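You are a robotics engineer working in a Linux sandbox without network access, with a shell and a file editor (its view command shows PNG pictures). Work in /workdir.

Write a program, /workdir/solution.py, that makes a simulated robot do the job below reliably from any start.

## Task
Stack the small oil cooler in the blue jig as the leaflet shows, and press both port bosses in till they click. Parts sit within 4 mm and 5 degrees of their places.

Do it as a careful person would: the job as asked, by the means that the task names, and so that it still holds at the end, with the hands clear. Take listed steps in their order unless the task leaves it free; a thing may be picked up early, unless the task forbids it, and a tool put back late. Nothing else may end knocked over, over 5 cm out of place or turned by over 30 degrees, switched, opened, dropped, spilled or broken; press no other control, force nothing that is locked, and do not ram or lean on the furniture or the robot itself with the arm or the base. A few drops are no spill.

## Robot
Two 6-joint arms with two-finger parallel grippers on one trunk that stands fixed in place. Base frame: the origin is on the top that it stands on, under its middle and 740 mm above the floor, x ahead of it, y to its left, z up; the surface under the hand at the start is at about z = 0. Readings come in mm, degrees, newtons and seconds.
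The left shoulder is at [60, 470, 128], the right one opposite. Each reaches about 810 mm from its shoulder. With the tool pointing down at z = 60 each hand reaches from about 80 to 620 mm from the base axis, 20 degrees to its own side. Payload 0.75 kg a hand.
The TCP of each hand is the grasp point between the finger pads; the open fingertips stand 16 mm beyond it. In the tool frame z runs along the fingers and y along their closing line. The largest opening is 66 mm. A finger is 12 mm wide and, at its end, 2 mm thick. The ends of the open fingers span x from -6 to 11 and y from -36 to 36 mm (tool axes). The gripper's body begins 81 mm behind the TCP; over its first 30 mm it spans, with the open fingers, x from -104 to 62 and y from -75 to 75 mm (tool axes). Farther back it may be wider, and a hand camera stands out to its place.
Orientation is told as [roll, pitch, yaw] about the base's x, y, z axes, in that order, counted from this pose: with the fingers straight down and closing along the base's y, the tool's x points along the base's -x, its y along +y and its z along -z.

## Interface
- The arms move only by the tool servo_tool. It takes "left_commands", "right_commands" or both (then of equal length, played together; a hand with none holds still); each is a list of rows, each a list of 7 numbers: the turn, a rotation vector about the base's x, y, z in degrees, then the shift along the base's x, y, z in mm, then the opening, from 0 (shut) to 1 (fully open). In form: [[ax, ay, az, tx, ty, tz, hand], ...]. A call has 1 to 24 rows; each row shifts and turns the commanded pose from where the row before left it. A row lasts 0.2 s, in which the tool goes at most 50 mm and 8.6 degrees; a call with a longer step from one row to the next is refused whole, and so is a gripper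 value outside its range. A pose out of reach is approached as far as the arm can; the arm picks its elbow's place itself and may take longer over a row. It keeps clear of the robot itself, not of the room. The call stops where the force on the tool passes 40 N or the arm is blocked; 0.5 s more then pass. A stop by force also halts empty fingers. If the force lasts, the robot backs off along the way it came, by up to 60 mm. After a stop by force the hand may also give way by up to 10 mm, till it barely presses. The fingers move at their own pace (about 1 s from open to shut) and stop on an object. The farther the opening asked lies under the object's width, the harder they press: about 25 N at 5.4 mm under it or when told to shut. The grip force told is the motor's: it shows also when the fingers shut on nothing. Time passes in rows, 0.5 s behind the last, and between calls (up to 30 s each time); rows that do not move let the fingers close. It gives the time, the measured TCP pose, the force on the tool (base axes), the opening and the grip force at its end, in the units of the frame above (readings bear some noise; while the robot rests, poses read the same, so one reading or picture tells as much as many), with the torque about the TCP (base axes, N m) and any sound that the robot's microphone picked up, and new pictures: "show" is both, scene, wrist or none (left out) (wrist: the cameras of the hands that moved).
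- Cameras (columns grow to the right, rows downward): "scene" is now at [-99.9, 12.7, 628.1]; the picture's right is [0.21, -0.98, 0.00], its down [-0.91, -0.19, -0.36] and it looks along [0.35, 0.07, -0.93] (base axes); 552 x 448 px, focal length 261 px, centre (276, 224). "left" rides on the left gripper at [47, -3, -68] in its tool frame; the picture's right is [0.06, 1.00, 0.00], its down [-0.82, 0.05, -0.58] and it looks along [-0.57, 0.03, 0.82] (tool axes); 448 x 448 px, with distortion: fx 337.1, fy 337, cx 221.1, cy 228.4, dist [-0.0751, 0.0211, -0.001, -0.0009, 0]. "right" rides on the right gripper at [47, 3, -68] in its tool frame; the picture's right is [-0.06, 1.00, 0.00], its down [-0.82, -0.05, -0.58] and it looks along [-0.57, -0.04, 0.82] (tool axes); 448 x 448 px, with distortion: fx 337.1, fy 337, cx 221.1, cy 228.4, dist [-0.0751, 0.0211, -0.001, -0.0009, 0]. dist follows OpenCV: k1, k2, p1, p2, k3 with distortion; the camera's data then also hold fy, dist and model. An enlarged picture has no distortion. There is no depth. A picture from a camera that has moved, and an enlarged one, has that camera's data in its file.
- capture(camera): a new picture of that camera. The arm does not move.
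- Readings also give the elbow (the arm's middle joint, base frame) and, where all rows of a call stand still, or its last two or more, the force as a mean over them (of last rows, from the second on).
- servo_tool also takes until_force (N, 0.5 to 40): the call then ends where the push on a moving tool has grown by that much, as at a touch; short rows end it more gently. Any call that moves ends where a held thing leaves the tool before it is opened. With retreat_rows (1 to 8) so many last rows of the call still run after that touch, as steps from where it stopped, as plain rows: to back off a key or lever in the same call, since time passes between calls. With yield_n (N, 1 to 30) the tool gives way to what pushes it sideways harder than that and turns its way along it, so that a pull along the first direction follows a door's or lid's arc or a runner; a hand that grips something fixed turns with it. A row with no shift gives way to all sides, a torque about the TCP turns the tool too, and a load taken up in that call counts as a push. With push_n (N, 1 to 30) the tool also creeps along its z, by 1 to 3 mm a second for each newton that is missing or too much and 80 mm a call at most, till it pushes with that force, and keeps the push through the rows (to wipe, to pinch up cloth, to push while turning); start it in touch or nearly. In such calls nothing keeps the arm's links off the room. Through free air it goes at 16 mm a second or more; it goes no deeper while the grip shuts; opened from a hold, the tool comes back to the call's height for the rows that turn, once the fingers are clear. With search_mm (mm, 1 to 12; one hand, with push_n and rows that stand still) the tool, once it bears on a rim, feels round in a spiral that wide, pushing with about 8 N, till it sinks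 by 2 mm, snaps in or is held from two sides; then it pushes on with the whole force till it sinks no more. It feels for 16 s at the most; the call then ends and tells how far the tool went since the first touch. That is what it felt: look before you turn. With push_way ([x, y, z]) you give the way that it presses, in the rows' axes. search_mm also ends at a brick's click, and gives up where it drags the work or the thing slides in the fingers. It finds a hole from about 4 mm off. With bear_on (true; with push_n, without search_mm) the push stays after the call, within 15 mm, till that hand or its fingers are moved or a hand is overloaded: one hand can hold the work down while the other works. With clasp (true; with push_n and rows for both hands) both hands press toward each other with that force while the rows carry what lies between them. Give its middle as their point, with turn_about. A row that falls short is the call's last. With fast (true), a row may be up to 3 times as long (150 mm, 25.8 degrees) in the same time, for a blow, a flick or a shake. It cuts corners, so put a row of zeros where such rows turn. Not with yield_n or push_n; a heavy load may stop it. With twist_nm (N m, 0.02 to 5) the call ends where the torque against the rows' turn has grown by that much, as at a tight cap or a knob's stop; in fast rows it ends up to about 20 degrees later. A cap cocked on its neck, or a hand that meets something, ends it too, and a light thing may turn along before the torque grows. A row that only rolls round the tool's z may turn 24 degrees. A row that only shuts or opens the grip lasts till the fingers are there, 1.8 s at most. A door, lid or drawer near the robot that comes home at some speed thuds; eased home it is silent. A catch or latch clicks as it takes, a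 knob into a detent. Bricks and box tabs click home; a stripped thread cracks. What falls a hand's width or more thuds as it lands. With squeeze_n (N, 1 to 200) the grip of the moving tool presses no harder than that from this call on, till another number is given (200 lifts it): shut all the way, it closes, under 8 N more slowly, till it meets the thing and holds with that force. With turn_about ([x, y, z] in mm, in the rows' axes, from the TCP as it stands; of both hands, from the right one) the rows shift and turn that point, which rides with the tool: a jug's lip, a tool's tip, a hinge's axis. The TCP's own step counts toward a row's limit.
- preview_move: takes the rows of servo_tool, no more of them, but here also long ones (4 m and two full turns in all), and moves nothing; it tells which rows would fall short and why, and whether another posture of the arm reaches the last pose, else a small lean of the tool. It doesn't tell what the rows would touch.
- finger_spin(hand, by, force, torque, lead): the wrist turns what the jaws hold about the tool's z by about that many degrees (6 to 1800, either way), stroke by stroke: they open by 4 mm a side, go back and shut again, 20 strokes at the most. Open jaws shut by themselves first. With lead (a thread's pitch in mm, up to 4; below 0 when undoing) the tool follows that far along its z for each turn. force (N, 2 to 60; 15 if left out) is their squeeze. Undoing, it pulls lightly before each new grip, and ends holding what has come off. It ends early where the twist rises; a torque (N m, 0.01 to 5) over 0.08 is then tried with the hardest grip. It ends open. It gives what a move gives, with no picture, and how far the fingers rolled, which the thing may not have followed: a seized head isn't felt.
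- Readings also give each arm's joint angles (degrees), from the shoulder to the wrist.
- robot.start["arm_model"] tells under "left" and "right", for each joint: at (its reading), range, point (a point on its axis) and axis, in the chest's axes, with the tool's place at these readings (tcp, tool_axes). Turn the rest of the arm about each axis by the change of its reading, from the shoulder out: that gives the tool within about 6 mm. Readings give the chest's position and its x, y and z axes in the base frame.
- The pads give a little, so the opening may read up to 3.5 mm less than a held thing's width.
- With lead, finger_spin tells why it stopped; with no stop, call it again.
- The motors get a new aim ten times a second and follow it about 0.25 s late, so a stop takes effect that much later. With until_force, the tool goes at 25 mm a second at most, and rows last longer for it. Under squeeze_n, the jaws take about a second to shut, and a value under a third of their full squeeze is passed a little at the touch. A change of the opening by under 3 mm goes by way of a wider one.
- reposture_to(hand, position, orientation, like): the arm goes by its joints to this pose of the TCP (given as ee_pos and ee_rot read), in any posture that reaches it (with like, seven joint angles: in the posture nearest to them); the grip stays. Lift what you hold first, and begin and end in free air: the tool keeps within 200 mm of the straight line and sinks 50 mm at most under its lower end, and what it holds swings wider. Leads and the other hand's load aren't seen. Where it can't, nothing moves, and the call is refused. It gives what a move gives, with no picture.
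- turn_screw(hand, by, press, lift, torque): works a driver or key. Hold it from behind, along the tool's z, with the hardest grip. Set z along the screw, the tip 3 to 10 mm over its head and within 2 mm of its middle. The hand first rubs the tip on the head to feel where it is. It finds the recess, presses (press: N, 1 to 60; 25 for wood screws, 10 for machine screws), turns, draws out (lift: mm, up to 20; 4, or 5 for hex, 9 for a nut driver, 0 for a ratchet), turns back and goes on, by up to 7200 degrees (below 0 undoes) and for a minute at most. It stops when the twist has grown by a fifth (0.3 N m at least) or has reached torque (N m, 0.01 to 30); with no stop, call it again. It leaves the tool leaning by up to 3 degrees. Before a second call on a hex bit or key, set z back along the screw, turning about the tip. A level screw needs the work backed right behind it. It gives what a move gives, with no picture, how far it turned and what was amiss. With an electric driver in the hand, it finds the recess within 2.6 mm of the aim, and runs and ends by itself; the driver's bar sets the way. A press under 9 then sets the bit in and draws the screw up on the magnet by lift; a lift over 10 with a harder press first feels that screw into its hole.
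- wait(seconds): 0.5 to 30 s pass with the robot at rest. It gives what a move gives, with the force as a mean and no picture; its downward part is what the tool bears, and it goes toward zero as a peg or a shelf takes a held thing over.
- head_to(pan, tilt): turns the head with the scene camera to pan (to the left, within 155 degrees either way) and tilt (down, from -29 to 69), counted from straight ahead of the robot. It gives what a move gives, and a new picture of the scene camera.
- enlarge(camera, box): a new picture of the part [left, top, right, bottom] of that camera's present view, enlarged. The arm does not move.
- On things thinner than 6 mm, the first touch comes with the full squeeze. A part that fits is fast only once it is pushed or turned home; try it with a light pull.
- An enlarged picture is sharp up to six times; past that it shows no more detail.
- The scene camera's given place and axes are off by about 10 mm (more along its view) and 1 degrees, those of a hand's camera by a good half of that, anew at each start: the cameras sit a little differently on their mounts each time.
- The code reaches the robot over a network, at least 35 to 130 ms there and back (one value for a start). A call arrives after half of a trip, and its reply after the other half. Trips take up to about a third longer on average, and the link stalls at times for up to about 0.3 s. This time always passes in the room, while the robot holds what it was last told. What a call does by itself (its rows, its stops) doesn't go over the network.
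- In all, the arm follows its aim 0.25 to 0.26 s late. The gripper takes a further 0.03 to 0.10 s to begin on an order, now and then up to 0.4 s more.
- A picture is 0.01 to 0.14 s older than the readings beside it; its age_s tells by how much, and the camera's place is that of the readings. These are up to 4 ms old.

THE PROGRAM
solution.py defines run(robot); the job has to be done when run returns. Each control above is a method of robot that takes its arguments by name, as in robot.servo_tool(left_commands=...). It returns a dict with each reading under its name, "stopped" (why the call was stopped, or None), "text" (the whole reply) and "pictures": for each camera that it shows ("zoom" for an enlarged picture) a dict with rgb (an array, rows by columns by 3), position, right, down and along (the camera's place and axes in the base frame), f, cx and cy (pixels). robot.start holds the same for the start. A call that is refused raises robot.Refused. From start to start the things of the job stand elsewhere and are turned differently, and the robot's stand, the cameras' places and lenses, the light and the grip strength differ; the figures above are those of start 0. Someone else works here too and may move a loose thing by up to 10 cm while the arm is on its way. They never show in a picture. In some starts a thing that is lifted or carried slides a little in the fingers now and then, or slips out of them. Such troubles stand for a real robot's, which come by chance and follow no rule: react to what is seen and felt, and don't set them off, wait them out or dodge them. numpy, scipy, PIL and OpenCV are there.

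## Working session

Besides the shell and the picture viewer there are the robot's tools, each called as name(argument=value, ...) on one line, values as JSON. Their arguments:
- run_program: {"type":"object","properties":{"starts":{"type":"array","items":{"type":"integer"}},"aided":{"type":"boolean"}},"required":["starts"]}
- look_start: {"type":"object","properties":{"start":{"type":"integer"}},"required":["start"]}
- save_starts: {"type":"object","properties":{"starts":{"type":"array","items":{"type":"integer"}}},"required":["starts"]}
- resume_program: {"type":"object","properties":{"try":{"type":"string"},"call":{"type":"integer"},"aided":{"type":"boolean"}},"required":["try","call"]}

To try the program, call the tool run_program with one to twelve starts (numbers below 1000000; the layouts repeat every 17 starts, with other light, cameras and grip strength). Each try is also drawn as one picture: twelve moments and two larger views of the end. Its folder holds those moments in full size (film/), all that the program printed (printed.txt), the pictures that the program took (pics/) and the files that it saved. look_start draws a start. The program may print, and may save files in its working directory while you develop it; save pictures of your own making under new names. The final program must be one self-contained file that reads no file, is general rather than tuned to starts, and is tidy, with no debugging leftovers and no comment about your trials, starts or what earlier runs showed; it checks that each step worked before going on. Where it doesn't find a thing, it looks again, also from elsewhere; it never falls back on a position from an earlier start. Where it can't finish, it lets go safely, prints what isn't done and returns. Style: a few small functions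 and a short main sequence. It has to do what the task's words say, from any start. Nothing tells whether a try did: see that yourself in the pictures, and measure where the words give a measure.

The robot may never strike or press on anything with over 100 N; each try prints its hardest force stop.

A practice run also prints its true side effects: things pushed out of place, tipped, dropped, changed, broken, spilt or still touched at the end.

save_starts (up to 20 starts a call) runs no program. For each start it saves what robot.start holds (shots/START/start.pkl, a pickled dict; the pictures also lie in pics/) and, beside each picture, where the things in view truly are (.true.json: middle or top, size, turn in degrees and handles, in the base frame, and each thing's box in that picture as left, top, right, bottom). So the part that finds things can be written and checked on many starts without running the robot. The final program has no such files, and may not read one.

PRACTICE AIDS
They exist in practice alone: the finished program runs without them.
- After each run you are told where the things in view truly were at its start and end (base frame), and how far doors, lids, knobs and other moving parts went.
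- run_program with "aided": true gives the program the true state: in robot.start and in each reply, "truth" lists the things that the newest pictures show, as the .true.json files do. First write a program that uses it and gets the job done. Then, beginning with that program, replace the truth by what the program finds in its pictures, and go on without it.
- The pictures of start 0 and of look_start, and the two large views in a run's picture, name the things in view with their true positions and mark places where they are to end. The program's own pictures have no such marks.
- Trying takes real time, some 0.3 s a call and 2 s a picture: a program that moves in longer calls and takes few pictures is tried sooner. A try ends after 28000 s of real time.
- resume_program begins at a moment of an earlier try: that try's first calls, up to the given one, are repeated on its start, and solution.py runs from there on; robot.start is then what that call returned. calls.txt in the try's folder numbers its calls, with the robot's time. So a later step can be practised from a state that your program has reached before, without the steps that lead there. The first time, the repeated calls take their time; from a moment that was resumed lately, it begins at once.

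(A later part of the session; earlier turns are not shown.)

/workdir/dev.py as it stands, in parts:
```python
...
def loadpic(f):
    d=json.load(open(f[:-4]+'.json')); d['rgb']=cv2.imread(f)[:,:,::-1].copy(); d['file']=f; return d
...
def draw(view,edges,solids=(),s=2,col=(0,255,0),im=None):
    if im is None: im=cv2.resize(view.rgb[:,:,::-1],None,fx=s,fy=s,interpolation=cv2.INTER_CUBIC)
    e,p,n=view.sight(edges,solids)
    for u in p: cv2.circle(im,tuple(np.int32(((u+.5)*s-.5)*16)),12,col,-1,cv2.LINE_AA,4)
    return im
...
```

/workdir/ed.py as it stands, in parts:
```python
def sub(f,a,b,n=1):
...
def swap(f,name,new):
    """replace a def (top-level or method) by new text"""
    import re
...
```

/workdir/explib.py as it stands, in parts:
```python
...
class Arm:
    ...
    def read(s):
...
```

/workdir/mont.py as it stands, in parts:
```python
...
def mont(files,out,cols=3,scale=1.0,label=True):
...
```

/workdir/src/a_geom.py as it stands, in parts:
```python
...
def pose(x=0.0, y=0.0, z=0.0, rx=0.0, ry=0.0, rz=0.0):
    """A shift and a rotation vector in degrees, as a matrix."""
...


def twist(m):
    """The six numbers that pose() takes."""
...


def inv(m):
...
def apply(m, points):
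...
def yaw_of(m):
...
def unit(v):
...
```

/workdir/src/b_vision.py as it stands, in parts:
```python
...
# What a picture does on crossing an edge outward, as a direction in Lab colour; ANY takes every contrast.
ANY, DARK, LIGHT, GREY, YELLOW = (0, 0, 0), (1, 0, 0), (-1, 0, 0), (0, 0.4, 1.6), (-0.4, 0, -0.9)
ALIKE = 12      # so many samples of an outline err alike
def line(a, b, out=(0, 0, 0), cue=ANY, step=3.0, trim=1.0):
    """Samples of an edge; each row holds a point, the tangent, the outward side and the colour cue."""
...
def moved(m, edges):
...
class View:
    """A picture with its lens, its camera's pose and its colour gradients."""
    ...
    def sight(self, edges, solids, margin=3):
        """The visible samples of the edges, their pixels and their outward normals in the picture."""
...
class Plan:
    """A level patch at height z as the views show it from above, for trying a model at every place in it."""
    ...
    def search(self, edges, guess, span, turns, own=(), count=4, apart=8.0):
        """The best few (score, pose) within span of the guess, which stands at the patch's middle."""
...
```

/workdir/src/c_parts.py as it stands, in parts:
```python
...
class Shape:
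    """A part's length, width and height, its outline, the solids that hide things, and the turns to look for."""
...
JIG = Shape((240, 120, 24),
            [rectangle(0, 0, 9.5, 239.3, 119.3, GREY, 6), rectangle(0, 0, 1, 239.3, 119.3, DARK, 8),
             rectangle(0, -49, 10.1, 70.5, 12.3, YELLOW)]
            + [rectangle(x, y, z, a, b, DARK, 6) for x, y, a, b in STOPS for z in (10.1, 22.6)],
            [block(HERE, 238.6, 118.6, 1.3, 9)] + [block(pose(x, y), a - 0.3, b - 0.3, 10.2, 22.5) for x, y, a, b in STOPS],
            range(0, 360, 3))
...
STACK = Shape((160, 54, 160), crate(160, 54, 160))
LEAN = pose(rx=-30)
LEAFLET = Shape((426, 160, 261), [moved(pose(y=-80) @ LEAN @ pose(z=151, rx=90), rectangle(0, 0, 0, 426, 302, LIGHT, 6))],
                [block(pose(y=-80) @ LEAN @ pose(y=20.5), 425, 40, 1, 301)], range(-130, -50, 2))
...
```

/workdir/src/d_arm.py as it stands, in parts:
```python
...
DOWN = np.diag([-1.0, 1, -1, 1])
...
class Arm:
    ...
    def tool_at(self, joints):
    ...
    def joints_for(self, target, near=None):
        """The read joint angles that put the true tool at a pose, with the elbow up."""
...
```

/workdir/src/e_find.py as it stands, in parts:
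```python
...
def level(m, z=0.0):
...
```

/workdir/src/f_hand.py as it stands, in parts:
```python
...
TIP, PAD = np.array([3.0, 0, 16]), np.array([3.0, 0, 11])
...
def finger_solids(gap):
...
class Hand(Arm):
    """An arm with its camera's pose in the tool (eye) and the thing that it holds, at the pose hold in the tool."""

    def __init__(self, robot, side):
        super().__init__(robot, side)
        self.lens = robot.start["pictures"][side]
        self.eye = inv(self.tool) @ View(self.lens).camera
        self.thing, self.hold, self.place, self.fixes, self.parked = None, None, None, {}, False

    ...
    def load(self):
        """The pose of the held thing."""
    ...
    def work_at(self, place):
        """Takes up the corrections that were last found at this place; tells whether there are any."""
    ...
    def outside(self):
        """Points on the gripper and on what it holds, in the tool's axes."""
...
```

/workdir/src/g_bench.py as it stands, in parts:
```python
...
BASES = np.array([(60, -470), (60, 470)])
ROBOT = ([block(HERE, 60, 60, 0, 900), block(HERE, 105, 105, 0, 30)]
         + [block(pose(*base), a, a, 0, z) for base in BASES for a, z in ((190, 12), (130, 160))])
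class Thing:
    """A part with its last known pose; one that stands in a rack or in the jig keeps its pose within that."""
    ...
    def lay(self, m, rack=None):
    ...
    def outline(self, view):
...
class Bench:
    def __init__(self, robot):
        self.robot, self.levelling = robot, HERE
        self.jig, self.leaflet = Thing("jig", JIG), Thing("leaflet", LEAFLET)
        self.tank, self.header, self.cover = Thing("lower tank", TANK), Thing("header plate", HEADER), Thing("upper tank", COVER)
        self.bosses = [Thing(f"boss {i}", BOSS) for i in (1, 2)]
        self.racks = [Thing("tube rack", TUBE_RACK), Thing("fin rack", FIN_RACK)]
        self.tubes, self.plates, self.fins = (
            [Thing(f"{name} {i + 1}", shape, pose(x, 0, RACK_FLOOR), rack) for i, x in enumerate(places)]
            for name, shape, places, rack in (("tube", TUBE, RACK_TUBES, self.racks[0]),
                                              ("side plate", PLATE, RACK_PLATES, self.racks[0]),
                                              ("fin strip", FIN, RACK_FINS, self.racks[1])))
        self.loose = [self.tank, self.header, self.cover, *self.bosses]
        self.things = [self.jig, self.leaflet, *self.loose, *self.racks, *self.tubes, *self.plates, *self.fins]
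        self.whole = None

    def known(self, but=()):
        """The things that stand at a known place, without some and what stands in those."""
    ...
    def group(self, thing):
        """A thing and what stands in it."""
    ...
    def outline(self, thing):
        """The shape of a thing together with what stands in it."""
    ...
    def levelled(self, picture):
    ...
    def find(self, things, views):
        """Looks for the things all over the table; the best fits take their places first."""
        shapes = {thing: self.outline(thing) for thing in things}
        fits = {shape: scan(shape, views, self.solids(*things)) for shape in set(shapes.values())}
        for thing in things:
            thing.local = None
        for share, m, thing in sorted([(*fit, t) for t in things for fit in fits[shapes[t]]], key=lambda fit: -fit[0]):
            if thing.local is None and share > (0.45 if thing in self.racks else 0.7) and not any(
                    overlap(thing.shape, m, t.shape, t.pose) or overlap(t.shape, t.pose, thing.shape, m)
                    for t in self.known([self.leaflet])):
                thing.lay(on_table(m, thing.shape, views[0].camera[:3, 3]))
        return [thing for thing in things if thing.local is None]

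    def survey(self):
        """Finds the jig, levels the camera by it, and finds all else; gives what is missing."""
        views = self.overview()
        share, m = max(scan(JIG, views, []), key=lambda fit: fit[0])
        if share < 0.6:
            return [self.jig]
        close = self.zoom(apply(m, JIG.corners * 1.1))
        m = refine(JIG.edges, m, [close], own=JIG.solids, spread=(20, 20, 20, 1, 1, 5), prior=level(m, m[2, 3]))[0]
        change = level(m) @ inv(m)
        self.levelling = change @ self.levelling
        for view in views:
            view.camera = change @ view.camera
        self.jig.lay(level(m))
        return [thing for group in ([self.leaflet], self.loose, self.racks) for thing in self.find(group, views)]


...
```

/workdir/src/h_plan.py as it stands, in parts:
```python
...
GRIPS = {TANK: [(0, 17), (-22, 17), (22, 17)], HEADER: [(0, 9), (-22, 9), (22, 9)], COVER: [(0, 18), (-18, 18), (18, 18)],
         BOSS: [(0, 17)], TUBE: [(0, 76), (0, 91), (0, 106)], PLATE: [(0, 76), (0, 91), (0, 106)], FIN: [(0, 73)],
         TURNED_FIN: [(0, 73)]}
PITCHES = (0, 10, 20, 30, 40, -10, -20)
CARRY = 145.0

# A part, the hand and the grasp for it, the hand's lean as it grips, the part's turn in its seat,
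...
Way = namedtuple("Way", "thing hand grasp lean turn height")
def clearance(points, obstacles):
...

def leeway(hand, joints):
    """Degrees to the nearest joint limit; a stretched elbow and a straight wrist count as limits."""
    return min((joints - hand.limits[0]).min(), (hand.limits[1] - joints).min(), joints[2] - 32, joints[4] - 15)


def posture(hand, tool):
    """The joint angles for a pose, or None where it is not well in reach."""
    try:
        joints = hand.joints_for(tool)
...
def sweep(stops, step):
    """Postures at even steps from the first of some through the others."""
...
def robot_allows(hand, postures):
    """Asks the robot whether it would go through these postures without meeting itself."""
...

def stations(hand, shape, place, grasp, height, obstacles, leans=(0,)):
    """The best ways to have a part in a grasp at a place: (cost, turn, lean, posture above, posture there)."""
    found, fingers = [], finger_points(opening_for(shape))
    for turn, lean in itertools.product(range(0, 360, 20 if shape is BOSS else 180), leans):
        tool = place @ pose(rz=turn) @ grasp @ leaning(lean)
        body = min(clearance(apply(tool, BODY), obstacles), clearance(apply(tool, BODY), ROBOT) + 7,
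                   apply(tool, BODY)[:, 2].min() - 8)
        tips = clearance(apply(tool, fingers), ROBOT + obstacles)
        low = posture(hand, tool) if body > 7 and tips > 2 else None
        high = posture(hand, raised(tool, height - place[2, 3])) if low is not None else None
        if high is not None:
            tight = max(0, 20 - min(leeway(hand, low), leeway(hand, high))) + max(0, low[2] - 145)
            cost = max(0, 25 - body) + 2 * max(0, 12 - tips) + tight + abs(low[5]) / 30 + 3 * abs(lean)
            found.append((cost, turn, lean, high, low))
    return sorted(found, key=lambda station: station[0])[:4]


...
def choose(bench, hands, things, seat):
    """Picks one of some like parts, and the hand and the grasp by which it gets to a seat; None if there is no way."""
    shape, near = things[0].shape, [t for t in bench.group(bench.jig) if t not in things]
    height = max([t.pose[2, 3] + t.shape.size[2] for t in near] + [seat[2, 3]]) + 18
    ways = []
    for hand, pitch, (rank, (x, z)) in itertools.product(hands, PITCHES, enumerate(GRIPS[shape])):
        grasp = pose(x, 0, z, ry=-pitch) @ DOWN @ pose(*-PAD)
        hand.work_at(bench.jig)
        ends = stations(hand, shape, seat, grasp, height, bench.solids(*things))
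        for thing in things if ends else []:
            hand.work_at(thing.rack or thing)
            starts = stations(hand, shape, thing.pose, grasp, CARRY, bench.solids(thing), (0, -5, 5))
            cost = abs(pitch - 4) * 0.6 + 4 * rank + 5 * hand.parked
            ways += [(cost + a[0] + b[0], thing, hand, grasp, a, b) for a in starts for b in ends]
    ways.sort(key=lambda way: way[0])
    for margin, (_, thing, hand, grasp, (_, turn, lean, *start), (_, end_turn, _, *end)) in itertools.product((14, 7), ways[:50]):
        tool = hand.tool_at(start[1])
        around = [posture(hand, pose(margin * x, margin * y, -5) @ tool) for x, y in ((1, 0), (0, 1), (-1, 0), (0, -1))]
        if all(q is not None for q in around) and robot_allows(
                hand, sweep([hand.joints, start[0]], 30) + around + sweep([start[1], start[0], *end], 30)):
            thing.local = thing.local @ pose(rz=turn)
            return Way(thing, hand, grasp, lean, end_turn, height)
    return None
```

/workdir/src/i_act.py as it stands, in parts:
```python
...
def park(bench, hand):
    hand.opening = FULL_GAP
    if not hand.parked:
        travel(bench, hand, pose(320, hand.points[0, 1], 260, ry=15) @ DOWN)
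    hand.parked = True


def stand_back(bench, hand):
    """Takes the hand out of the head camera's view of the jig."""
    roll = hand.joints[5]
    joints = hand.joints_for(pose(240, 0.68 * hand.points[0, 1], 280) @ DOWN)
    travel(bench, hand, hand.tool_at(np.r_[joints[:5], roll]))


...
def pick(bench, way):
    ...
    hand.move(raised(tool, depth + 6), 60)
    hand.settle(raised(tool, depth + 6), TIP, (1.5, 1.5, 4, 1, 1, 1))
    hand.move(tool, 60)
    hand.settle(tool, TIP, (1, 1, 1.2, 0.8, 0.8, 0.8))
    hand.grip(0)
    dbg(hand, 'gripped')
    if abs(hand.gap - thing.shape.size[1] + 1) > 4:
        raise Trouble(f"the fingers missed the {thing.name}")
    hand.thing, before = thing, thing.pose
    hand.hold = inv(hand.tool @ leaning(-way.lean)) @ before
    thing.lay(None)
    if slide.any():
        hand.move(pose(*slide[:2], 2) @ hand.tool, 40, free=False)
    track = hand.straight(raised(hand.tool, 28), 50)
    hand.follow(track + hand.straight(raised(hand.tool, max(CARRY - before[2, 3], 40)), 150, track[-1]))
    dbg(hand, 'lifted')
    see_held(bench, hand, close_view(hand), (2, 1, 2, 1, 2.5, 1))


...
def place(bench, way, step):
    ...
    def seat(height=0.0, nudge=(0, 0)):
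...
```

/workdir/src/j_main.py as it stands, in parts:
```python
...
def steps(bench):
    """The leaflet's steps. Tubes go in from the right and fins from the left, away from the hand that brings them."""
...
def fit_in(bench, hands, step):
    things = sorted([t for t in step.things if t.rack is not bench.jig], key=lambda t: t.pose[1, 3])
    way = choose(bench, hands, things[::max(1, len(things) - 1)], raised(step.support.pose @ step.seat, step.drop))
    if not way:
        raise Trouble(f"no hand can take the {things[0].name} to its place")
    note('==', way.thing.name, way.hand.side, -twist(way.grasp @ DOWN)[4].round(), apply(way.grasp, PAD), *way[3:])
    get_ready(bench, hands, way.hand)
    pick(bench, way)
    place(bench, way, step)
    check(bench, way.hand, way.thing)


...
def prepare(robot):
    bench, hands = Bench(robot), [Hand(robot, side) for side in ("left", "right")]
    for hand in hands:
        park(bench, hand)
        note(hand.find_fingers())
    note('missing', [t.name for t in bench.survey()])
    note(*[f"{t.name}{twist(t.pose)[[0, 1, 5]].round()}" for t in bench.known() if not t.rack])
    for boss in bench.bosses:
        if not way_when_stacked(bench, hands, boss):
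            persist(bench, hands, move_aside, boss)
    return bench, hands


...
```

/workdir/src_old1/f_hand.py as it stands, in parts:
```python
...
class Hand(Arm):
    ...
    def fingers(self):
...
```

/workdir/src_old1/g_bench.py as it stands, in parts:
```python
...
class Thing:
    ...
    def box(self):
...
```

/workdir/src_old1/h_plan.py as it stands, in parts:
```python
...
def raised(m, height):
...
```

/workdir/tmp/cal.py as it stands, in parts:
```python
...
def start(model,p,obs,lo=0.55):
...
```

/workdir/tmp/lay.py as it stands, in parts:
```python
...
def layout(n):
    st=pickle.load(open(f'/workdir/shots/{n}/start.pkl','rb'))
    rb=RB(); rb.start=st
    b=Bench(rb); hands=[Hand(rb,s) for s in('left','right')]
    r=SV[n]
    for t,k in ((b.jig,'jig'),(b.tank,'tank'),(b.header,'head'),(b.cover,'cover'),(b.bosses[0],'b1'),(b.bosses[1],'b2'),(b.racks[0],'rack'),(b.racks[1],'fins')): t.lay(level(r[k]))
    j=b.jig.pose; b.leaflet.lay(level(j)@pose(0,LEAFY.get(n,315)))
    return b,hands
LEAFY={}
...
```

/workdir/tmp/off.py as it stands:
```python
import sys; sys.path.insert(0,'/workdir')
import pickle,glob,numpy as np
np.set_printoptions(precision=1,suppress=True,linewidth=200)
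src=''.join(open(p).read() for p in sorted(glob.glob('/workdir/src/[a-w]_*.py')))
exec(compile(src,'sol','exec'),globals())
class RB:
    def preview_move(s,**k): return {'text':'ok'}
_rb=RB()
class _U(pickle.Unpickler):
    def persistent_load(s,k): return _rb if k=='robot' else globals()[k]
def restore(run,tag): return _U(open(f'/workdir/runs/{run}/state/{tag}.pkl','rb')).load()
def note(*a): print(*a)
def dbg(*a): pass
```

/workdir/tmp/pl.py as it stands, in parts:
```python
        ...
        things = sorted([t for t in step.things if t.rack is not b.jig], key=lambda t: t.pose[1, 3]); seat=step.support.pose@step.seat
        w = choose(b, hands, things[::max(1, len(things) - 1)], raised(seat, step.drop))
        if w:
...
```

```bash
cd /workdir; python3 - <<'E'
import re,glob,collections,numpy as np
np.set_printoptions(precision=1,suppress=True,linewidth=220)
D=collections.defaultdict(list)
for f in sorted(glob.glob('runs/026*/log.txt')+glob.glob('runs/02[1-5]*/log.txt')):
    for l in open(f):
        w=l.split()
        if len(w)>2 and w[1]=='==': name=w[2]
        if len(w)>2 and w[1]=='lowered':
            e=[float(x) for x in l.split('err [')[1].split(']')[0].split()]
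            D[name,w[2]].append(e[2]-float(w[2]))
for k,v in D.items(): print(k,np.sort(v))
E
python3 tmp/lay.py show | cut -c1-170
```

```text
('fin', '86') [-3.5 -3.4 -2.7 -2.5 -2.4 -2.1 -1.9 -1.8 -1.8 -1.4 -1.3 -1.2 -0.8 -0.8 -0.6 -0.6 -0.4 -0.3 -0.2  0.   0.1  0.1  0.2  0.3  0.4  0.5  0.8  0.9  1.   1.   1.4  1.6  2.3  2.4  4.3  8.1  8.7  9.2  9.4]
('fin', '28') [-2.9 -2.1 -1.8 -1.5 -1.2 -1.  -0.8 -0.5 -0.4 -0.3 -0.1 -0.1  0.1  0.1  0.5  0.6  0.7  0.7  0.9  1.   1.1  1.1  1.2  1.7  1.8  1.9  1.9  2.   2.1  2.1  2.2  2.6  3.   3.4 44.4]
('fin', '80') [10.  13.9 14.3 15.1 15.1]
('header', '6') [0.4 0.8 1.9 3. ]
('header', '-2') [1.8 5.8 6.9 7.5]
('upper', '-3') [5.5 5.8 6.2 6.3]
('upper', '-9') [11.7 11.8 11.8 11.9]
('upper', '-2') [2.1 2.2 2.3 2.4 2.4 2.4 7.  7.4 7.4 7.6]
('upper', '-8') [12.9 13.3 13.3 13.3]
('boss', '2') [3.7]
('boss', '-1') [3.8]
('boss', '-4') [ 4.5  4.8  5.1  5.1  7.9  9.9 10.2 10.8]
('boss', '-7') [6.1]
('boss', '-10') [6.8]
('lower', '8') [0.9 1.  1.  2.7]
('lower', '-2') [ 2.3  2.8  9.6 10.1]
('tube', '14.0') [-3.  -1.4 -1.1 -1.1 -0.7 -0.4 -0.2  0.2  0.4  0.4  0.7  0.7  0.8  0.8  1.1  1.3  1.3  1.5  1.5  1.7  1.8  2.   2.5  2.5  7.1]
('tube', '-2') [1.1 1.1 1.3 1.4 1.5 1.5 1.7 2.  2.  2.1 2.1 2.1 2.1 2.1 2.2 2.2 2.2 2.3 2.4 2.5 2.8 3.  3.2 3.9]
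('side', '14.0') [-0.2  0.   0.1  0.5  1.1  2.2  2.4  2.6]
('side', '-2') [1.8 2.1 2.3 2.6 2.7 2.8 2.9 5.6]
('boss', '0') [0.6 0.7 2.  2.3 3.8 5.9 6.3 6.6 6.8]
('boss', '-8') [ 7.2  9.  14.2 14.8]
('aside', '14') [0.4 1. ]
('aside', '10') [-0.2  0.6]
('aside', '7') [-0.6 -0.3]
('aside', '4') [-0.2  0.9]
('aside', '1') [0.1 1.1]
('aside', '-2') [0.1 2.2]
('aside', '-5') [2.2 3.2]
('aside', '-8') [5.2]
('tube', '8.0') [12.9]
0 jig(178,-10,-90) lower(104,296,78) header(179,-253,100) upper(28,-208,71) boss(24,116,-0) boss(207,480,-0) tube(277,188,105) fin(301,-187,90)
1 jig(165,7,-88) lower(169,337,85) header(204,-222,92) upper(48,-255,105) boss(196,180,-0) boss(90,356,-0) tube(294,249,85) fin(315,-288,89)
2 jig(118,-38,-91) lower(13,169,176) header(86,-272,74) upper(-38,-209,105) boss(-48,310,-0) boss(252,121,-0) tube(161,246,90) fin(206,-365,86)
3 jig(175,-9,-90) lower(60,160,61) header(126,-223,103) upper(20,-167,99) boss(164,367,-0) boss(191,424,-0) tube(275,226,99) fin(259,-290,92)
4 jig(122,-45,-90) lower(50,280,88) header(46,-298,93) upper(-44,-230,94) boss(-18,101,-0) boss(389,167,-0) tube(204,271,87) fin(201,-328,102)
5 jig(173,15,-90) lower(20,188,86) header(153,-225,93) upper(39,-261,57) boss(92,159,-0) boss(262,74,-0) tube(248,287,90) fin(432,-132,87)
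6 jig(118,-49,-89) lower(75,286,98) header(105,-257,83) upper(-10,-245,118) boss(-24,235,-0) boss(227,47,-0) tube(225,263,78) fin(219,-288,83)
7 jig(163,57,-90) lower(9,253,75) header(148,-252,84) upper(27,-158,123) boss(308,145,-0) boss(78,30,0) tube(240,347,96) fin(280,-156,82)
8 jig(178,-7,-91) lower(94,209,157) header(171,-263,121) upper(37,-210,91) boss(167,299,-0) boss(84,-37,0) tube(314,207,86) fin(318,-262,86)
9 jig(189,-4,-90) lower(164,299,58) header(143,-213,64) upper(36,-211,85) boss(332,30,-0) boss(329,98,-0) tube(309,283,103) fin(294,-296,72)
10 jig(120,-0,-90) lower(21,197,25) header(4,-232,96) upper(321,-232,36) boss(24,295,-0) boss(84,333,-0) tube(204,320,80) fin(182,-268,83)
11 jig(119,-1,-90) lower(57,282,16) header(100,-222,84) upper(-17,-252,92) boss(338,304,-0) boss(323,392,-0) tube(210,289,90) fin(212,-289,78)
12 jig(153,8,-90) lower(256,-7,89) header(124,-251,91) upper(21,-283,120) boss(60,301,-0) boss(4,110,-0) tube(212,332,82) fin(232,-240,76)
13 jig(131,-39,-90) lower(57,182,102) header(101,-282,36) upper(-25,-209,90) boss(-7,298,0) boss(-57,126,0) tube(222,167,120) fin(244,-334,94)
14 jig(183,-109,-90) lower(131,302,74) header(90,-274,126) upper(337,-168,100) boss(174,93,-0) boss(29,270,-0) tube(317,112,89) fin(261,-390,90)
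15 jig(174,-9,-90) lower(93,158,34) header(164,-259,83) upper(32,-284,77) boss(57,280,-0) boss(291,77,-0) tube(307,298,94) fin(294,-274,103)
16 jig(178,-64,-90) lower(84,300,136) header(154,-296,84) upper(42,-257,95) boss(23,164,-0) boss(364,283,-0) tube(237,227,85) fin(287,-236,74)
017_start8 [ 45.6 325.5   0.    0.    0.   -1. ] [503.5 -58.3   0.   -0.   -0.  -92. ]
017_start2 [-47.3 306.4   0.    0.    0.    7.4] [424.5   6.5   0.    0.    0.  -83.2]
017_start14 [-22.4 318.6   0.    0.    0.   -1.1] [502.1 -84.    0.   -0.   -0.  -90.7]
017_start15 [ 10.  306.5   0.    0.    0.    2.4] [480.3 -16.9   0.    0.    0.  -87.1]
```

```bash
cd /workdir; for k in 2 4 8; do echo "-- $k"; awk '/== header/,/== boss/' runs/026_start$k/log.txt | grep -E "lowered|placed|hover" | cut -c1-120; done; cat runs/026_start4/printed.txt | head -20; sed -n 1,3p runs/026_start4/calls.txt; python3 - <<'E'
import pickle
L=pickle.load(open('/workdir/runs/026_start7/log.pkl','rb'))
import collections
c=collections.Counter(); t=collections.Counter()
for n,k,r in L[1:]: c[n]+=1; t[n]+=r['real']
print(c,t)
print(L[375][2]['text']); print(L[562][2]['text'])
E
```

```text
-- 2
612 hover t 909.3 gap 53.8 F [-1.2, -5.2, -3.3] err [ 0.2  0.6  0.8  0.   0.1 -0.1] fix [-2.  12.   0.9] [ 2.2 -0.7 -0.9
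613 lowered 6 t 912.0 gap 53.8 F [-0.6, -2.5, -1.7] err [-1.1 -0.3  6.8 -0.2  0.   0.2] fix [-2.  12.   0.9] [ 2.2 -0.7 
614 lowered -2 t 913.8 gap 53.8 F [-0.9, -1.7, 1.8] err [-0.7 -0.3 -0.2 -0.2 -0.1  0.2] fix [-2.  12.   0.9] [ 2.2 -0.7 
619 header plate placed 0.85 [-0.5  0.2 -0.   0.3  0.3  0.3]
648 hover t 964.0 gap 46.6 F [-0.9, -3.8, -3.2] err [ 0.5  0.3  1.  -0.1 -0.1 -0.1] fix [-2.8 12.6  1.4] [ 2.1 -0.6 -0.9
649 lowered -2 t 966.7 gap 46.6 F [-1.0, 1.6, 7.7] err [ 0.5  0.6  0.4  0.2 -0.2  0.2] fix [-2.8 12.6  1.4] [ 2.1 -0.6 -
650 lowered -2 t 968.2 gap 46.6 F [0.4, 5.6, 9.3] err [ 0.9  0.7  0.3  0.  -0.5  0.2] fix [-2.8 12.6  1.4] [ 2.1 -0.6 -0
655 upper tank placed 0.86 [-0.1  0.4  0.1  0.2  0.3  0.3]
-- 4
659 hover t 867.8 gap 53.8 F [0.1, 1.3, -1.7] err [ 0.6  0.1  0.  -0.1 -0.2  0. ] fix [1.4 2.5 2.6] [ 1.6 -1.5 -0. ] 
660 lowered 6 t 870.1 gap 53.8 F [0.7, -0.5, 1.9] err [-0.1 -0.1  9.  -0.1 -0.4  0.1] fix [1.4 2.5 2.6] [ 1.6 -1.5 -0. ]
661 lowered -2 t 871.7 gap 53.8 F [-0.6, 1.8, 9.2] err [ 1.7 -0.2  4.9 -0.  -1.  -0.2] fix [1.4 2.5 2.6] [ 1.6 -1.5 -0. 
666 header plate placed 0.86 [-0.5  0.5 -0.3 -0.5  0.1  0.1]
696 hover t 922.1 gap 46.5 F [-0.1, -1.4, -2.4] err [-0.2  0.2  0.  -0.1 -0.1 -0.1] fix [0.  3.5 3.6] [ 1.2 -1.3 -0.1] 
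697 lowered -2 t 924.3 gap 46.5 F [1.1, 3.1, 8.6] err [ 1.3 -0.5  0.4 -0.1 -0.3  0.3] fix [0.  3.5 3.6] [ 1.2 -1.3 -0.1]
698 lowered -2 t 925.7 gap 46.5 F [0.4, 4.5, 9.4] err [ 1.5 -0.5  0.4 -0.1 -0.4  0.3] fix [0.  3.5 3.6] [ 1.2 -1.3 -0.1]
703 upper tank placed 0.87 [0.5 0.2 0.3 0.  0.4 0.1]
-- 8
608 hover t 827.6 gap 53.7 F [1.0, 3.5, 0.0] err [ 0.1  0.1 -0.1  0.  -0.1 -0.1] fix [ 4.6 -3.6 -3. ] [-2.2  0.7  5.5] 
609 lowered 6 t 829.6 gap 53.7 F [0.2, 4.9, 3.3] err [-0.2 -0.5  6.4 -0.1 -0.2  0. ] fix [ 4.6 -3.6 -3. ] [-2.2  0.7  5.
610 lowered -2 t 831.4 gap 53.7 F [0.0, 1.4, 9.9] err [ 0.9 -0.2  5.5 -0.1 -1.   0.1] fix [ 4.6 -3.6 -3. ] [-2.2  0.7  5
615 header plate placed 0.84 [ 0.6  0.  -0.1 -0.3 -0.   0.1]
644 hover t 877.2 gap 46.2 F [-0.1, 0.0, -2.4] err [-0.4 -0.1  0.3  0.1  0.3 -0.1] fix [ 4.4 -2.3 -2.7] [-2.3  0.9  5.3]
645 lowered -2 t 879.7 gap 46.2 F [0.8, 2.9, -0.1] err [ 0.5  0.   0.2  0.1 -0.2  0. ] fix [ 4.4 -2.3 -2.7] [-2.3  0.9  
646 lowered -2 t 881.1 gap 46.2 F [1.0, 5.0, 8.0] err [ 1.1 -0.1  0.1  0.1 -0.4  0. ] fix [ 4.4 -2.3 -2.7] [-2.3  0.9  5
651 upper tank placed 0.85 [ 0.2  0.4  0.7  0.   0.1 -0.2]
1 0.2 s preview_move
2 4.7 s servo_tool
3 4.8 s capture
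Counter({'servo_tool': 324, 'preview_move': 111, 'enlarge': 96, 'capture': 59, 'head_to': 5}) Counter({'servo_tool': 659.2805709838867, 'enlarge': 59.10420608520508, 'preview_move': 53.434314250946045, 'capture': 38.20018792152405, 'head_to': 4.764894485473633})
time: 549.0
left_ee_pos: [332.9, 461.2, 258.5]
left_ee_rot: [-2.1, 14.6, -0.6]
left_wrist_force: [-0.1, 0.1, 1.0]
left_mean force: [-0.07, 0.4, -0.03]
left_torque: [0.02, -0.02, 0.02]
left_finger_gap: 65.7
left_grip_force: 0.0
left_joint angles: [0.3, -6.8, 0.0, 93.1, 2.2, 108.2, 0.4]
left_elbow: [82.4, 469.5, 429.8]
right_ee_pos: [170.1, 95.5, 167.4]
right_ee_rot: [-1.7, -32.0, 93.1]
right_wrist_force: [-0.9, 0.4, 2.5]
right_mean force: [0.03, 1.7, 5.59]
right_torque: [0.15, -0.01, 0.0]
right_finger_gap: 53.9
right_grip_force: 0.0
right_joint angles: [76.5, 23.8, 0.0, 74.2, 9.1, 51.0, -19.9]
right_elbow: [100.4, -301.4, 380.2]
right joints allow a turn about the tool's z of: [190.0, -150.0]
chest position: [-0.1, -0.1, 127.8]
chest axes: [[1.0, 0.0, 0.0], [0.0, 1.0, 0.0], [0.0, 0.0, 1.0]]
head pan, tilt: [0.1, 68.7]
heard: thud, thud
time: 806.3
left_ee_pos: [332.9, 461.2, 258.5]
left_ee_rot: [-2.1, 14.6, -0.5]
left_wrist_force: [-0.1, 0.6, -0.1]
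left_torque: [-0.01, 0.05, 0.01]
left_finger_gap: 65.7
left_grip_force: 0.1
left_joint angles: [0.3, -6.8, 0.0, 93.1, 2.2, 108.2, 0.4]
left_elbow: [82.4, 469.5, 429.8]
right_ee_pos: [218.3, -313.4, 250.9]
right_ee_rot: [0.4, 3.5, 62.9]
right_wrist_force: [-0.9, -1.4, -3.5]
right_torque: [0.11, -0.1, 0.0]
right_finger_gap: 65.7
right_grip_force: 0.0
right_joint angles: [45.4, -23.4, 0.0, 109.0, -0.7, 97.9, -17.6]
right_elbow: [13.4, -513.9, 429.2]
right joints allow a turn about the tool's z of: [190.0, -150.0]
the right upper arm leant on something, up to 41 N
chest position: [-0.1, -0.1, 127.8]
chest axes: [[1.0, 0.0, 0.0], [0.0, 1.0, -0.0001], [0.0, 0.0001, 1.0]]
head pan, tilt: [0.1, 68.7]
hardest press of base, trunk or arm so far: 41 N
stops so far: 1
stopped in row 6 (right hand): the arm was blocked (upper arm on something outside); the commanded pose is now the measured one
```

```bash
cd /workdir; cp -r src src_old3; cat > tmp/e.py <<'E'
from ed import *
sub('c_parts.py','''LEAN = pose(rx=-30)''','''WALL = Shape((2000, 100, 900), [line((-130, 50, 0), (230, 50, 0), (0, -1, 0), BROWN, 6)])      # its foot on the table
LEAN = pose(rx=-30)''')
sub('b_vision.py','''ANY, DARK, LIGHT, GREY, YELLOW = (0, 0, 0), (1, 0, 0), (-1, 0, 0), (0, 0.4, 1.6), (-0.4, 0, -0.9)''',
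'''ANY, DARK, LIGHT = (0, 0, 0), (1, 0, 0), (-1, 0, 0)
GREY, YELLOW, BROWN = (0, 0.4, 1.6), (-0.4, 0, -0.9), (-0.4, -1, 0.3)''')
E
PYTHONPATH=. python3 tmp/e.py; cat > tmp/w.py <<'E'
exec(open('/workdir/tmp/off.py').read())
from dev import loadpic,draw
from mont import mont
ims=[]
for run in ('017_start14','017_start15','017_start2','017_start8','026_start4','026_start7','016_start14'):
    try: b,h=restore(run,0)
    except Exception as e: print(run,e); continue
    v=b.levelled(loadpic(sorted(glob.glob(f'runs/{run}/pics/*_scene.png'))[1]))
    plan=Plan([v],(330,-720),(330,330),0,3)
    r=plan.search(WALL.edges,pose(330,-770),(3,160),np.arange(-5,5.1,1),(),3,20)
    print(run,twist(b.jig.pose)[[0,1,5]],[(round(float(s),2),round(m[1,3]+50),round(yaw_of(m))) for s,m in r], round(r[0][1][1,3]+50-b.jig.pose[1,3]))
    ims.append(draw(v,moved(r[0][1],WALL.edges),s=1))
mont(ims,'tmp/a.png',3)
E
python3 tmp/w.py
```

```text
017_start14 [ 183.6  -108.64  -89.61] [(0.5, -753, 0), (0.11, -732, -5), (0.07, -774, 5)] -644
017_start15 [173.71  -9.54 -89.51] [(0.47, -651, 1), (0.12, -630, -5), (0.05, -672, 5)] -641
017_start2 [117.64 -38.12 -90.51] [(0.48, -684, 0), (0.09, -663, -5), (0.09, -705, 5)] -646
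017_start8 [178.8   -7.02 -91.01] [(0.52, -651, -1), (0.13, -672, 5), (0.05, -630, -5)] -644
026_start4 [121.7  -44.88 -90.04] [(0.49, -687, 0), (0.12, -666, -5), (0.08, -708, 5)] -642
026_start7 [162.8   56.65 -89.84] [(0.51, -579, 0), (0.09, -600, 5), (0.0, -669, -5)] -636
016_start14 [ 183.47 -108.69  -89.58] [(0.52, -750, 0), (0.1, -771, 5), (0.1, -729, -5)] -641
```

```bash
cd /workdir; cat > tmp/e.py <<'E'
from ed import *
# wall
sub('g_bench.py','''        self.jig, self.leaflet = Thing("jig", JIG), Thing("leaflet", LEAFLET)
''','''        self.jig, self.leaflet = Thing("jig", JIG), Thing("leaflet", LEAFLET)
        self.wall = Thing("wall", WALL, pose(330, BASES[0, 1] - 150))       # taken to be close by till it is seen
''')
sub('g_bench.py','''self.things = [self.jig, self.leaflet, *self.loose''','''self.things = [self.jig, self.wall, self.leaflet, *self.loose''')
sub('g_bench.py','''        self.jig.lay(level(m))
''','''        self.jig.lay(level(m))
        self.find_wall(self.whole)
''')
sub('g_bench.py','''    def survey(self):''','''    def find_wall(self, view):
        """The wall on the right stands where the table ends."""
        (score, m), = Plan([view], (330, -720), 330, 0, 3).search(WALL.edges, pose(330, -770), (3, 170), range(-6, 7), count=1)
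        if score > 0.25:
            self.wall.lay(m)

    def survey(self):''')
sub('g_bench.py','for t in self.known([self.leaflet])','for t in self.known([self.leaflet, self.wall])')
sub('f_hand.py','''    def __init__(self, robot, side):
        super().__init__(robot, side)
        self.lens = robot.start["pictures"][side]
        self.eye = inv(self.tool) @ View(self.lens).camera
''','''    def __init__(self, robot, side, wall):
        super().__init__(robot, side)
        self.lens, self.wall = View(robot.start["pictures"][side]), wall
        self.eye = inv(self.tool) @ self.lens.camera
''')
swap('f_hand.py','view','''
    def lens_at(self, tool):
        """The camera as it would be aimed from a pose of the tool."""
        self.lens.camera = tool @ self.eye
        return self.lens

    def view(self, points=None):
        """A picture of the hand's camera, enlarged to some points if these are given."""
        lens = self.lens_at(self.tool)
        if points is None:
            return View(self.robot.capture(camera=self.side)["pictures"][self.side], lens.camera)
        return View(self.robot.enlarge(camera=self.side, box=lens.box(points))["pictures"]["zoom"], lens.camera)
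''')
swap('h_plan.py','leeway','''
def leeway(hand, joints):
    """Degrees to the nearest joint limit; a stretched elbow, a straight wrist and the wall count as limits."""
    heading, lean = np.sign(hand.axes[0, 2]) * joints[0], joints[1]
    top = apply(pose(*hand.points[1], rz=heading) @ pose(ry=lean), [(0, 0, UPPER_ARM)])
    return min((joints - hand.limits[0]).min(), (hand.limits[1] - joints).min(), joints[2] - 32, joints[4] - 15,
               (clearance(top, hand.wall.solids()) - 22) / 4)
''')
sub('h_plan.py','CARRY = 145.0\n','UPPER_ARM = 300.0\n')
swap('h_plan.py','routes','''
def above(hand, joints):
    """A posture higher up, and farther from the shoulder if it has to be; as a list of one or none."""
    tool = hand.tool_at(joints)
    outward = unit((tool[:3, 3] - hand.points[0]) * (1, 1, 0))
    found = [posture(hand, pose(*shift * outward[:2], 80) @ tool) for shift in (0, 40, 80, -40)]
    return [q for q in found if q is not None][:1]


def routes(bench, hand, start, goal):
    """Ways from one posture to another, those first that keep arm, hand and load clear of everything."""
    side, middle = np.sign(hand.points[0, 1]), (start + goal) / 2
    up, down = above(hand, start), above(hand, goal)
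    vias = [[], up, down, up + down]
    for x, y, z in ((220, 260, 310), (260, 210, 310), (120, 200, 290), (280, 380, 330)):
        via = hand.joints_for(pose(x, side * y, z) @ DOWN)
        via[[3, 5]] = middle[[3, 5]]
        vias += [[via], up + [via] + down]
    points, obstacles = hand.outside(), ROBOT + bench.solids()

    def cost(stops):
        track = sweep(stops, 2.5)
        room = np.array([min(clearance(apply(hand.tool_at(q), points), obstacles), 3 * leeway(hand, q)) for q in track])
        return 0.15 * len(track) + 2 * (14 - room.min()).clip(0) + 0.1 * (30 - room).clip(0).sum()

    return sorted([[start, *via, goal] for via in vias], key=cost)
''')
sub('h_plan.py','''def stations(''','''def lift_for(thing):
    """How high a part is lifted before it is carried off."""
    return 145.0 if thing.rack else 65.0


def blindness(bench, hand, shape, tool, hold):
    """From 0 to 1, how little the hand's camera would see of the jig and its load, past a part in the fingers."""
    solids = [s @ inv(tool) for s in finger_solids(shape.size[1])] + [s @ inv(tool @ hold) for s in shape.solids]
    edges = moved(bench.jig.pose, bench.outline(bench.jig).edges)
    return len(hand.lens_at(tool).sight(edges, solids + bench.solids())[0])


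def stations(''')
sub('h_plan.py','thing.pose, grasp, CARRY,','thing.pose, grasp, lift_for(thing),')
sub('i_act.py','''    hand.thing, before = thing, thing.pose
''','''    hand.thing, before, lift = thing, thing.pose, lift_for(thing)
''')
sub('i_act.py','max(CARRY - before[2, 3], 40)','lift - before[2, 3]')
sub('i_act.py','pose(320, hand.points[0, 1], 260, ry=15)','pose(320, 0.96 * hand.points[0, 1], 260, ry=15)')
sub('i_act.py','pose(240, 0.68 * hand.points[0, 1], 280)','pose(290, 0.64 * hand.points[0, 1], 275)')
sub('j_main.py','''    bench, hands = Bench(robot), [Hand(robot, side) for side in ("left", "right")]
''','''    bench = Bench(robot)
    hands = [Hand(robot, side, bench.wall) for side in ("left", "right")]
''')
E
PYTHONPATH=. python3 tmp/e.py
sed -i "s/hands=\[Hand(rb,s) for s in('left','right')\]/hands=[Hand(rb,s,b.wall) for s in('left','right')]/; s/    return b,hands/    b.wall.lay(pose(330,j[1,3]-636-50))\n    return b,hands/" tmp/lay.py
cat > tmp/v.py <<'E'
exec(open('/workdir/tmp/lay.py').read())
b,hands=layout(7); h=hands[1]
for step in steps(b):
    things=[t for t in step.things if t.rack is not b.jig]; seat=step.support.pose@step.seat; shape=things[0].shape
    out=[]
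    for turn in (0,180):
        o=[]
        for pitch in (-20,-10,0,10,20,30,40):
            x,z=GRIPS[shape][0]; grasp=pose(x,0,z,ry=-pitch)@DOWN@pose(*-PAD)
            o.append(blindness(b,h,shape,raised(seat,step.entry+4)@pose(rz=turn)@grasp,inv(grasp)))
        out.append(o)
    print(things[0].name,twist(inv(b.jig.pose)@seat)[0].round(),*out)
    things[0].lay(seat,b.jig)
E
python3 tmp/v.py
```

```text
lower tank 0.0 [47, 50, 52, 47, 27, 0, 0] [58, 63, 53, 46, 46, 0, 0]
tube 1 47.0 [231, 180, 153, 125, 96, 59, 34] [331, 265, 156, 147, 145, 117, 99]
tube 2 28.0 [249, 196, 160, 139, 117, 75, 50] [318, 238, 150, 134, 115, 98, 75]
tube 3 10.0 [256, 219, 188, 142, 125, 92, 63] [286, 202, 140, 122, 100, 83, 64]
tube 4 -9.0 [280, 241, 210, 172, 132, 107, 76] [250, 184, 135, 108, 95, 81, 72]
tube 5 -28.0 [256, 259, 238, 201, 148, 111, 90] [210, 168, 127, 102, 84, 77, 72]
tube 6 -47.0 [236, 244, 255, 218, 177, 124, 104] [191, 158, 115, 95, 73, 77, 72]
side plate 1 64.0 [186, 149, 117, 82, 72, 80, 72] [216, 236, 257, 232, 205, 127, 108]
side plate 2 -64.0 [229, 239, 270, 255, 222, 124, 113] [186, 152, 115, 82, 72, 80, 72]
fin strip 1 -57.0 [403, 369, 297, 207, 132, 49, 20] [304, 242, 167, 96, 42, 0, 0]
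fin strip 2 -38.0 [439, 383, 303, 224, 105, 42, 17] [337, 250, 176, 111, 61, 11, 0]
fin strip 3 -19.0 [462, 426, 285, 198, 95, 31, 11] [396, 282, 179, 126, 72, 16, 0]
fin strip 4 0.0 [479, 394, 251, 167, 88, 28, 3] [451, 349, 210, 134, 83, 28, 3]
fin strip 5 19.0 [474, 361, 224, 161, 72, 16, 0] [497, 423, 275, 164, 91, 31, 11]
fin strip 6 38.0 [448, 329, 223, 144, 61, 11, 0] [527, 434, 317, 203, 100, 37, 17]
fin strip 7 57.0 [415, 325, 214, 126, 42, 0, 0] [542, 463, 342, 221, 137, 47, 20]
header plate 0.0 [0, 0, 0, 0, 0, 0, 0] [0, 0, 0, 0, 0, 0, 0]
upper tank 0.0 [0, 0, 0, 0, 0, 0, 0] [0, 0, 0, 0, 0, 0, 0]
boss 1 -48.0 [125, 180, 212, 159, 108, 103, 71] [97, 69, 59, 47, 38, 44, 51]
boss 2 48.0 [72, 50, 51, 47, 38, 44, 51] [116, 199, 241, 170, 128, 119, 111]
```

```bash
cd /workdir; cat > tmp/e.py <<'E'
from ed import *
swap('h_plan.py','blindness','''
def blindness(hand, shape, place, grasp, edges, solids):
    """From 0 to 1, how little of some edges the hand's camera sees past a part that it holds at a place."""
    own = [s @ inv(place @ grasp) for s in finger_solids(shape.size[1])] + [s @ inv(place) for s in shape.solids]
    return max(0, 1 - len(hand.lens_at(place @ grasp).sight(edges, own + solids)[0]) / 100)
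''')
sub('h_plan.py','''    return sorted(found, key=lambda station: station[0])[:4]''','''    return sorted(found, key=lambda station: station[0])''')
sub('h_plan.py','"""The best ways to have','"""The ways to have')
swap('h_plan.py','choose','''
def choose(bench, hands, things, seat, entry=0):
    """Picks one of some like parts, and the hand and the grasp by which it gets to a seat; None if there is no way."""
    shape, near = things[0].shape, [t for t in bench.group(bench.jig) if t not in things]
    height = max([t.pose[2, 3] + t.shape.size[2] for t in near] + [seat[2, 3]]) + 18
    marks, solids, ways = moved(bench.jig.pose, bench.outline(bench.jig).edges), bench.solids(*things), []
    for hand, pitch, (rank, (x, z)) in itertools.product(hands, PITCHES, enumerate(GRIPS[shape])):
        grasp = pose(x, 0, z, ry=-pitch) @ DOWN @ pose(*-PAD)
        hand.work_at(bench.jig)
        ends = sorted((cost + 45 * blindness(hand, shape, seat @ pose(z=entry + 4, rz=turn), grasp, marks, solids), turn, *rest)
                      for cost, turn, *rest in stations(hand, shape, seat, grasp, height, solids))[:4]
        for thing in things if ends else []:
            hand.work_at(thing.rack or thing)
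            starts = stations(hand, shape, thing.pose, grasp, lift_for(thing), bench.solids(thing), (0, -5, 5))[:4]
            cost = abs(pitch - 4) * 0.6 + 4 * rank + 5 * hand.parked
            ways += [(cost + a[0] + b[0], thing, hand, grasp, a, b) for a in starts for b in ends]
    ways.sort(key=lambda way: way[0])
    for margin, (_, thing, hand, grasp, (_, turn, lean, *start), (_, end_turn, _, *end)) in itertools.product((14, 7), ways[:50]):
        tool = hand.tool_at(start[1])
        around = [posture(hand, pose(margin * x, margin * y, -5) @ tool) for x, y in ((1, 0), (0, 1), (-1, 0), (0, -1))]
        if all(q is not None for q in around) and robot_allows(
                hand, sweep([hand.joints, start[0]], 30) + around + sweep([start[1], start[0], *end], 30)):
            thing.local = thing.local @ pose(rz=turn)
            return Way(thing, hand, grasp, lean, end_turn, height)
    return None
''')
sub('j_main.py','raised(step.support.pose @ step.seat, step.drop))','raised(step.support.pose @ step.seat, step.drop),\n                 step.entry - step.drop)')
E
PYTHONPATH=. python3 tmp/e.py; sed -i 's/raised(seat, step.drop))/raised(seat, step.drop), step.entry-step.drop)/' tmp/pl.py; (python3 tmp/pl.py 7 0 1 2 3 4 5 6 > tmp/pl1.txt 2>&1 &) ; timeout 570 python3 tmp/pl.py 8 9 10 11 12 13 14 15 16 > tmp/pl2.txt 2>&1; cat tmp/pl1.txt tmp/pl2.txt
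```

```text
7 38 [True, False] 7 loL-0 tuL-0 tuL-0 tuL-0 tuL-0 tuL-0 tuL-0 siL-0 siL-0 fiL30 fiR-20 fiR20 fiR10 fiR10 fiR10 fiR-0 heR-0x-22 upR10 boL-0 **boss 2**
0 42 [True, True] 11 loL-10 tuL10 tuL10 tuL10 tuL10 tuL-0 tuL-0 siL20 siL-0 fiR10 fiR10 fiR10 fiR-0 fiR-0 fiR-0 fiR-0 heR-0 upR-0 boR10 boL-0
1 29 [True, True] 6 loL-0 tuL-0 tuL10 tuL10 tuL-0 tuL-0 tuL-0 siL20z91 siL-0 fiR-20 fiR10 fiR10 fiR10 fiR-0 fiR-0 fiR-0 heR-0 upR-0 boL10 boL-20
2 32 [True, True] 9 loL-0 tuL10 tuL20 tuL10 tuL10 tuL10 tuL-0 siR30 siL-0 fiR10 fiR-0 fiR-0 fiR-0 fiR20 fiR-0 fiR20 heR-10 upR-0 boR20 boL-0
3 33 [True, True] 5 loL-0 tuL10 tuL10 tuL10 tuL10 tuL-0 tuL-0 siL20 siL-0 fiR10 fiR10 fiR10 fiR-0 fiR-0 fiR-0 fiR-0 heR-0 upR-0 boL-20 boL-10
4 28 [True, False] 5 loL-0 tuL10 tuL20 tuL10 tuL10 tuL10 tuL-0 siL30z91 siL10 fiR10 fiR-0 fiR-0 fiR-0 fiR10 fiR-0 fiR-0 heR-10 upR-0 boL20 **boss 2**
5 40 [True, True] 9 loL-0 tuL-0 tuL10 tuL10 tuL-0 tuL-0 tuL-0 siL10 siL-0 fiR-20 fiR10 fiR10 fiR10 fiR10 fiR-0 fiR-0 heR-0x-22 upR20 boL10 boL-10
6 40 [True, True] 12 loL-10 tuL10 tuL20 tuL20 tuL10 tuL10 tuL-0 siL30z91 siL-0 fiR10 fiR-0 fiR-0 fiR-0 fiR-0 fiR-0 fiR-0 heR-0 upR-0x-18 boR-0 boL-0
8 42 [True, True] 9 loL-0 tuL10 tuL10 tuL10 tuL10 tuL-0 tuL-0 siL20 siL-0 fiR10 fiR10 fiR10 fiR10 fiR-0 fiR-0 fiR-0 heR-0 upR-0 boL10 boL-0
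9 42 [True, True] 10 loL-0 tuL10 tuL10 tuL10 tuL10 tuL-0 tuL-0 siL20 siL-0 fiR-10 fiR10 fiR10 fiR10 fiR-0 fiR-0 fiR-0 heR-0 upR-0 boR10 boL-0
10 29 [True, True] 9 loL-0 tuL-0 tuL10 tuL10 tuL-0 tuL-0 tuL-0 siL20 siL10 fiR10 fiR10 fiR10 fiR-0 fiR-0 fiR10 fiR20 heR-0 upR10x-18 boL-10 boL-10
11 36 [True, True] 11 loL-10 tuL-0 tuL10 tuL10 tuL-0 tuL-0 tuL-0 siL20 siL10z91 fiR10 fiR10 fiR10 fiR-0 fiR-0 fiR-0 fiR10 heR-0 upR-0 boL10 boL-0
12 42 [True, True] 9 loR-0 tuL-0 tuL10 tuL10 tuL-0 tuL-0 tuL-0 siL10 siL-0 fiR-20 fiR10 fiR10 fiR10 fiR-0 fiR-0 fiR-0 heR-0 upR-0x18 boL10 boL-0
13 42 [True, True] 13 loL-0 tuL10 tuL20 tuL10 tuL10 tuL10 tuL-0 siL30z106 siL-0 fiR10 fiR-0 fiR-0 fiR-0 fiR-0 fiR-0 fiR-0 heR10 upR-0 boR20 boL-0
14 42 [True, True] 12 loL10x-22 tuR30 tuR30 tuL30 tuL30 tuL20 tuL20 siR20 siL20 fiR-0 fiR-0 fiR-0 fiR-0 fiR-0 fiR-0 fiR-0 heR-0 upR-0 boR10 boL20
15 45 [True, True] 11 loL-0 tuL10 tuL10 tuL10 tuL10 tuL-0 tuL-0 siL20 siL-0 fiR10 fiR10 fiR10 fiR-0 fiR-0 fiR-0 fiR-0 heR-0 upR-10 boR10 boL-0
16 45 [True, True] 14 loL-0 tuL20 tuL20 tuL20 tuL20 tuL10 tuL10 siR30 siL10 fiR-0 fiR-0 fiR-0 fiR-0 fiR-0 fiR-0 fiR-0 heR-0 upR-0 boR30 boL10
```

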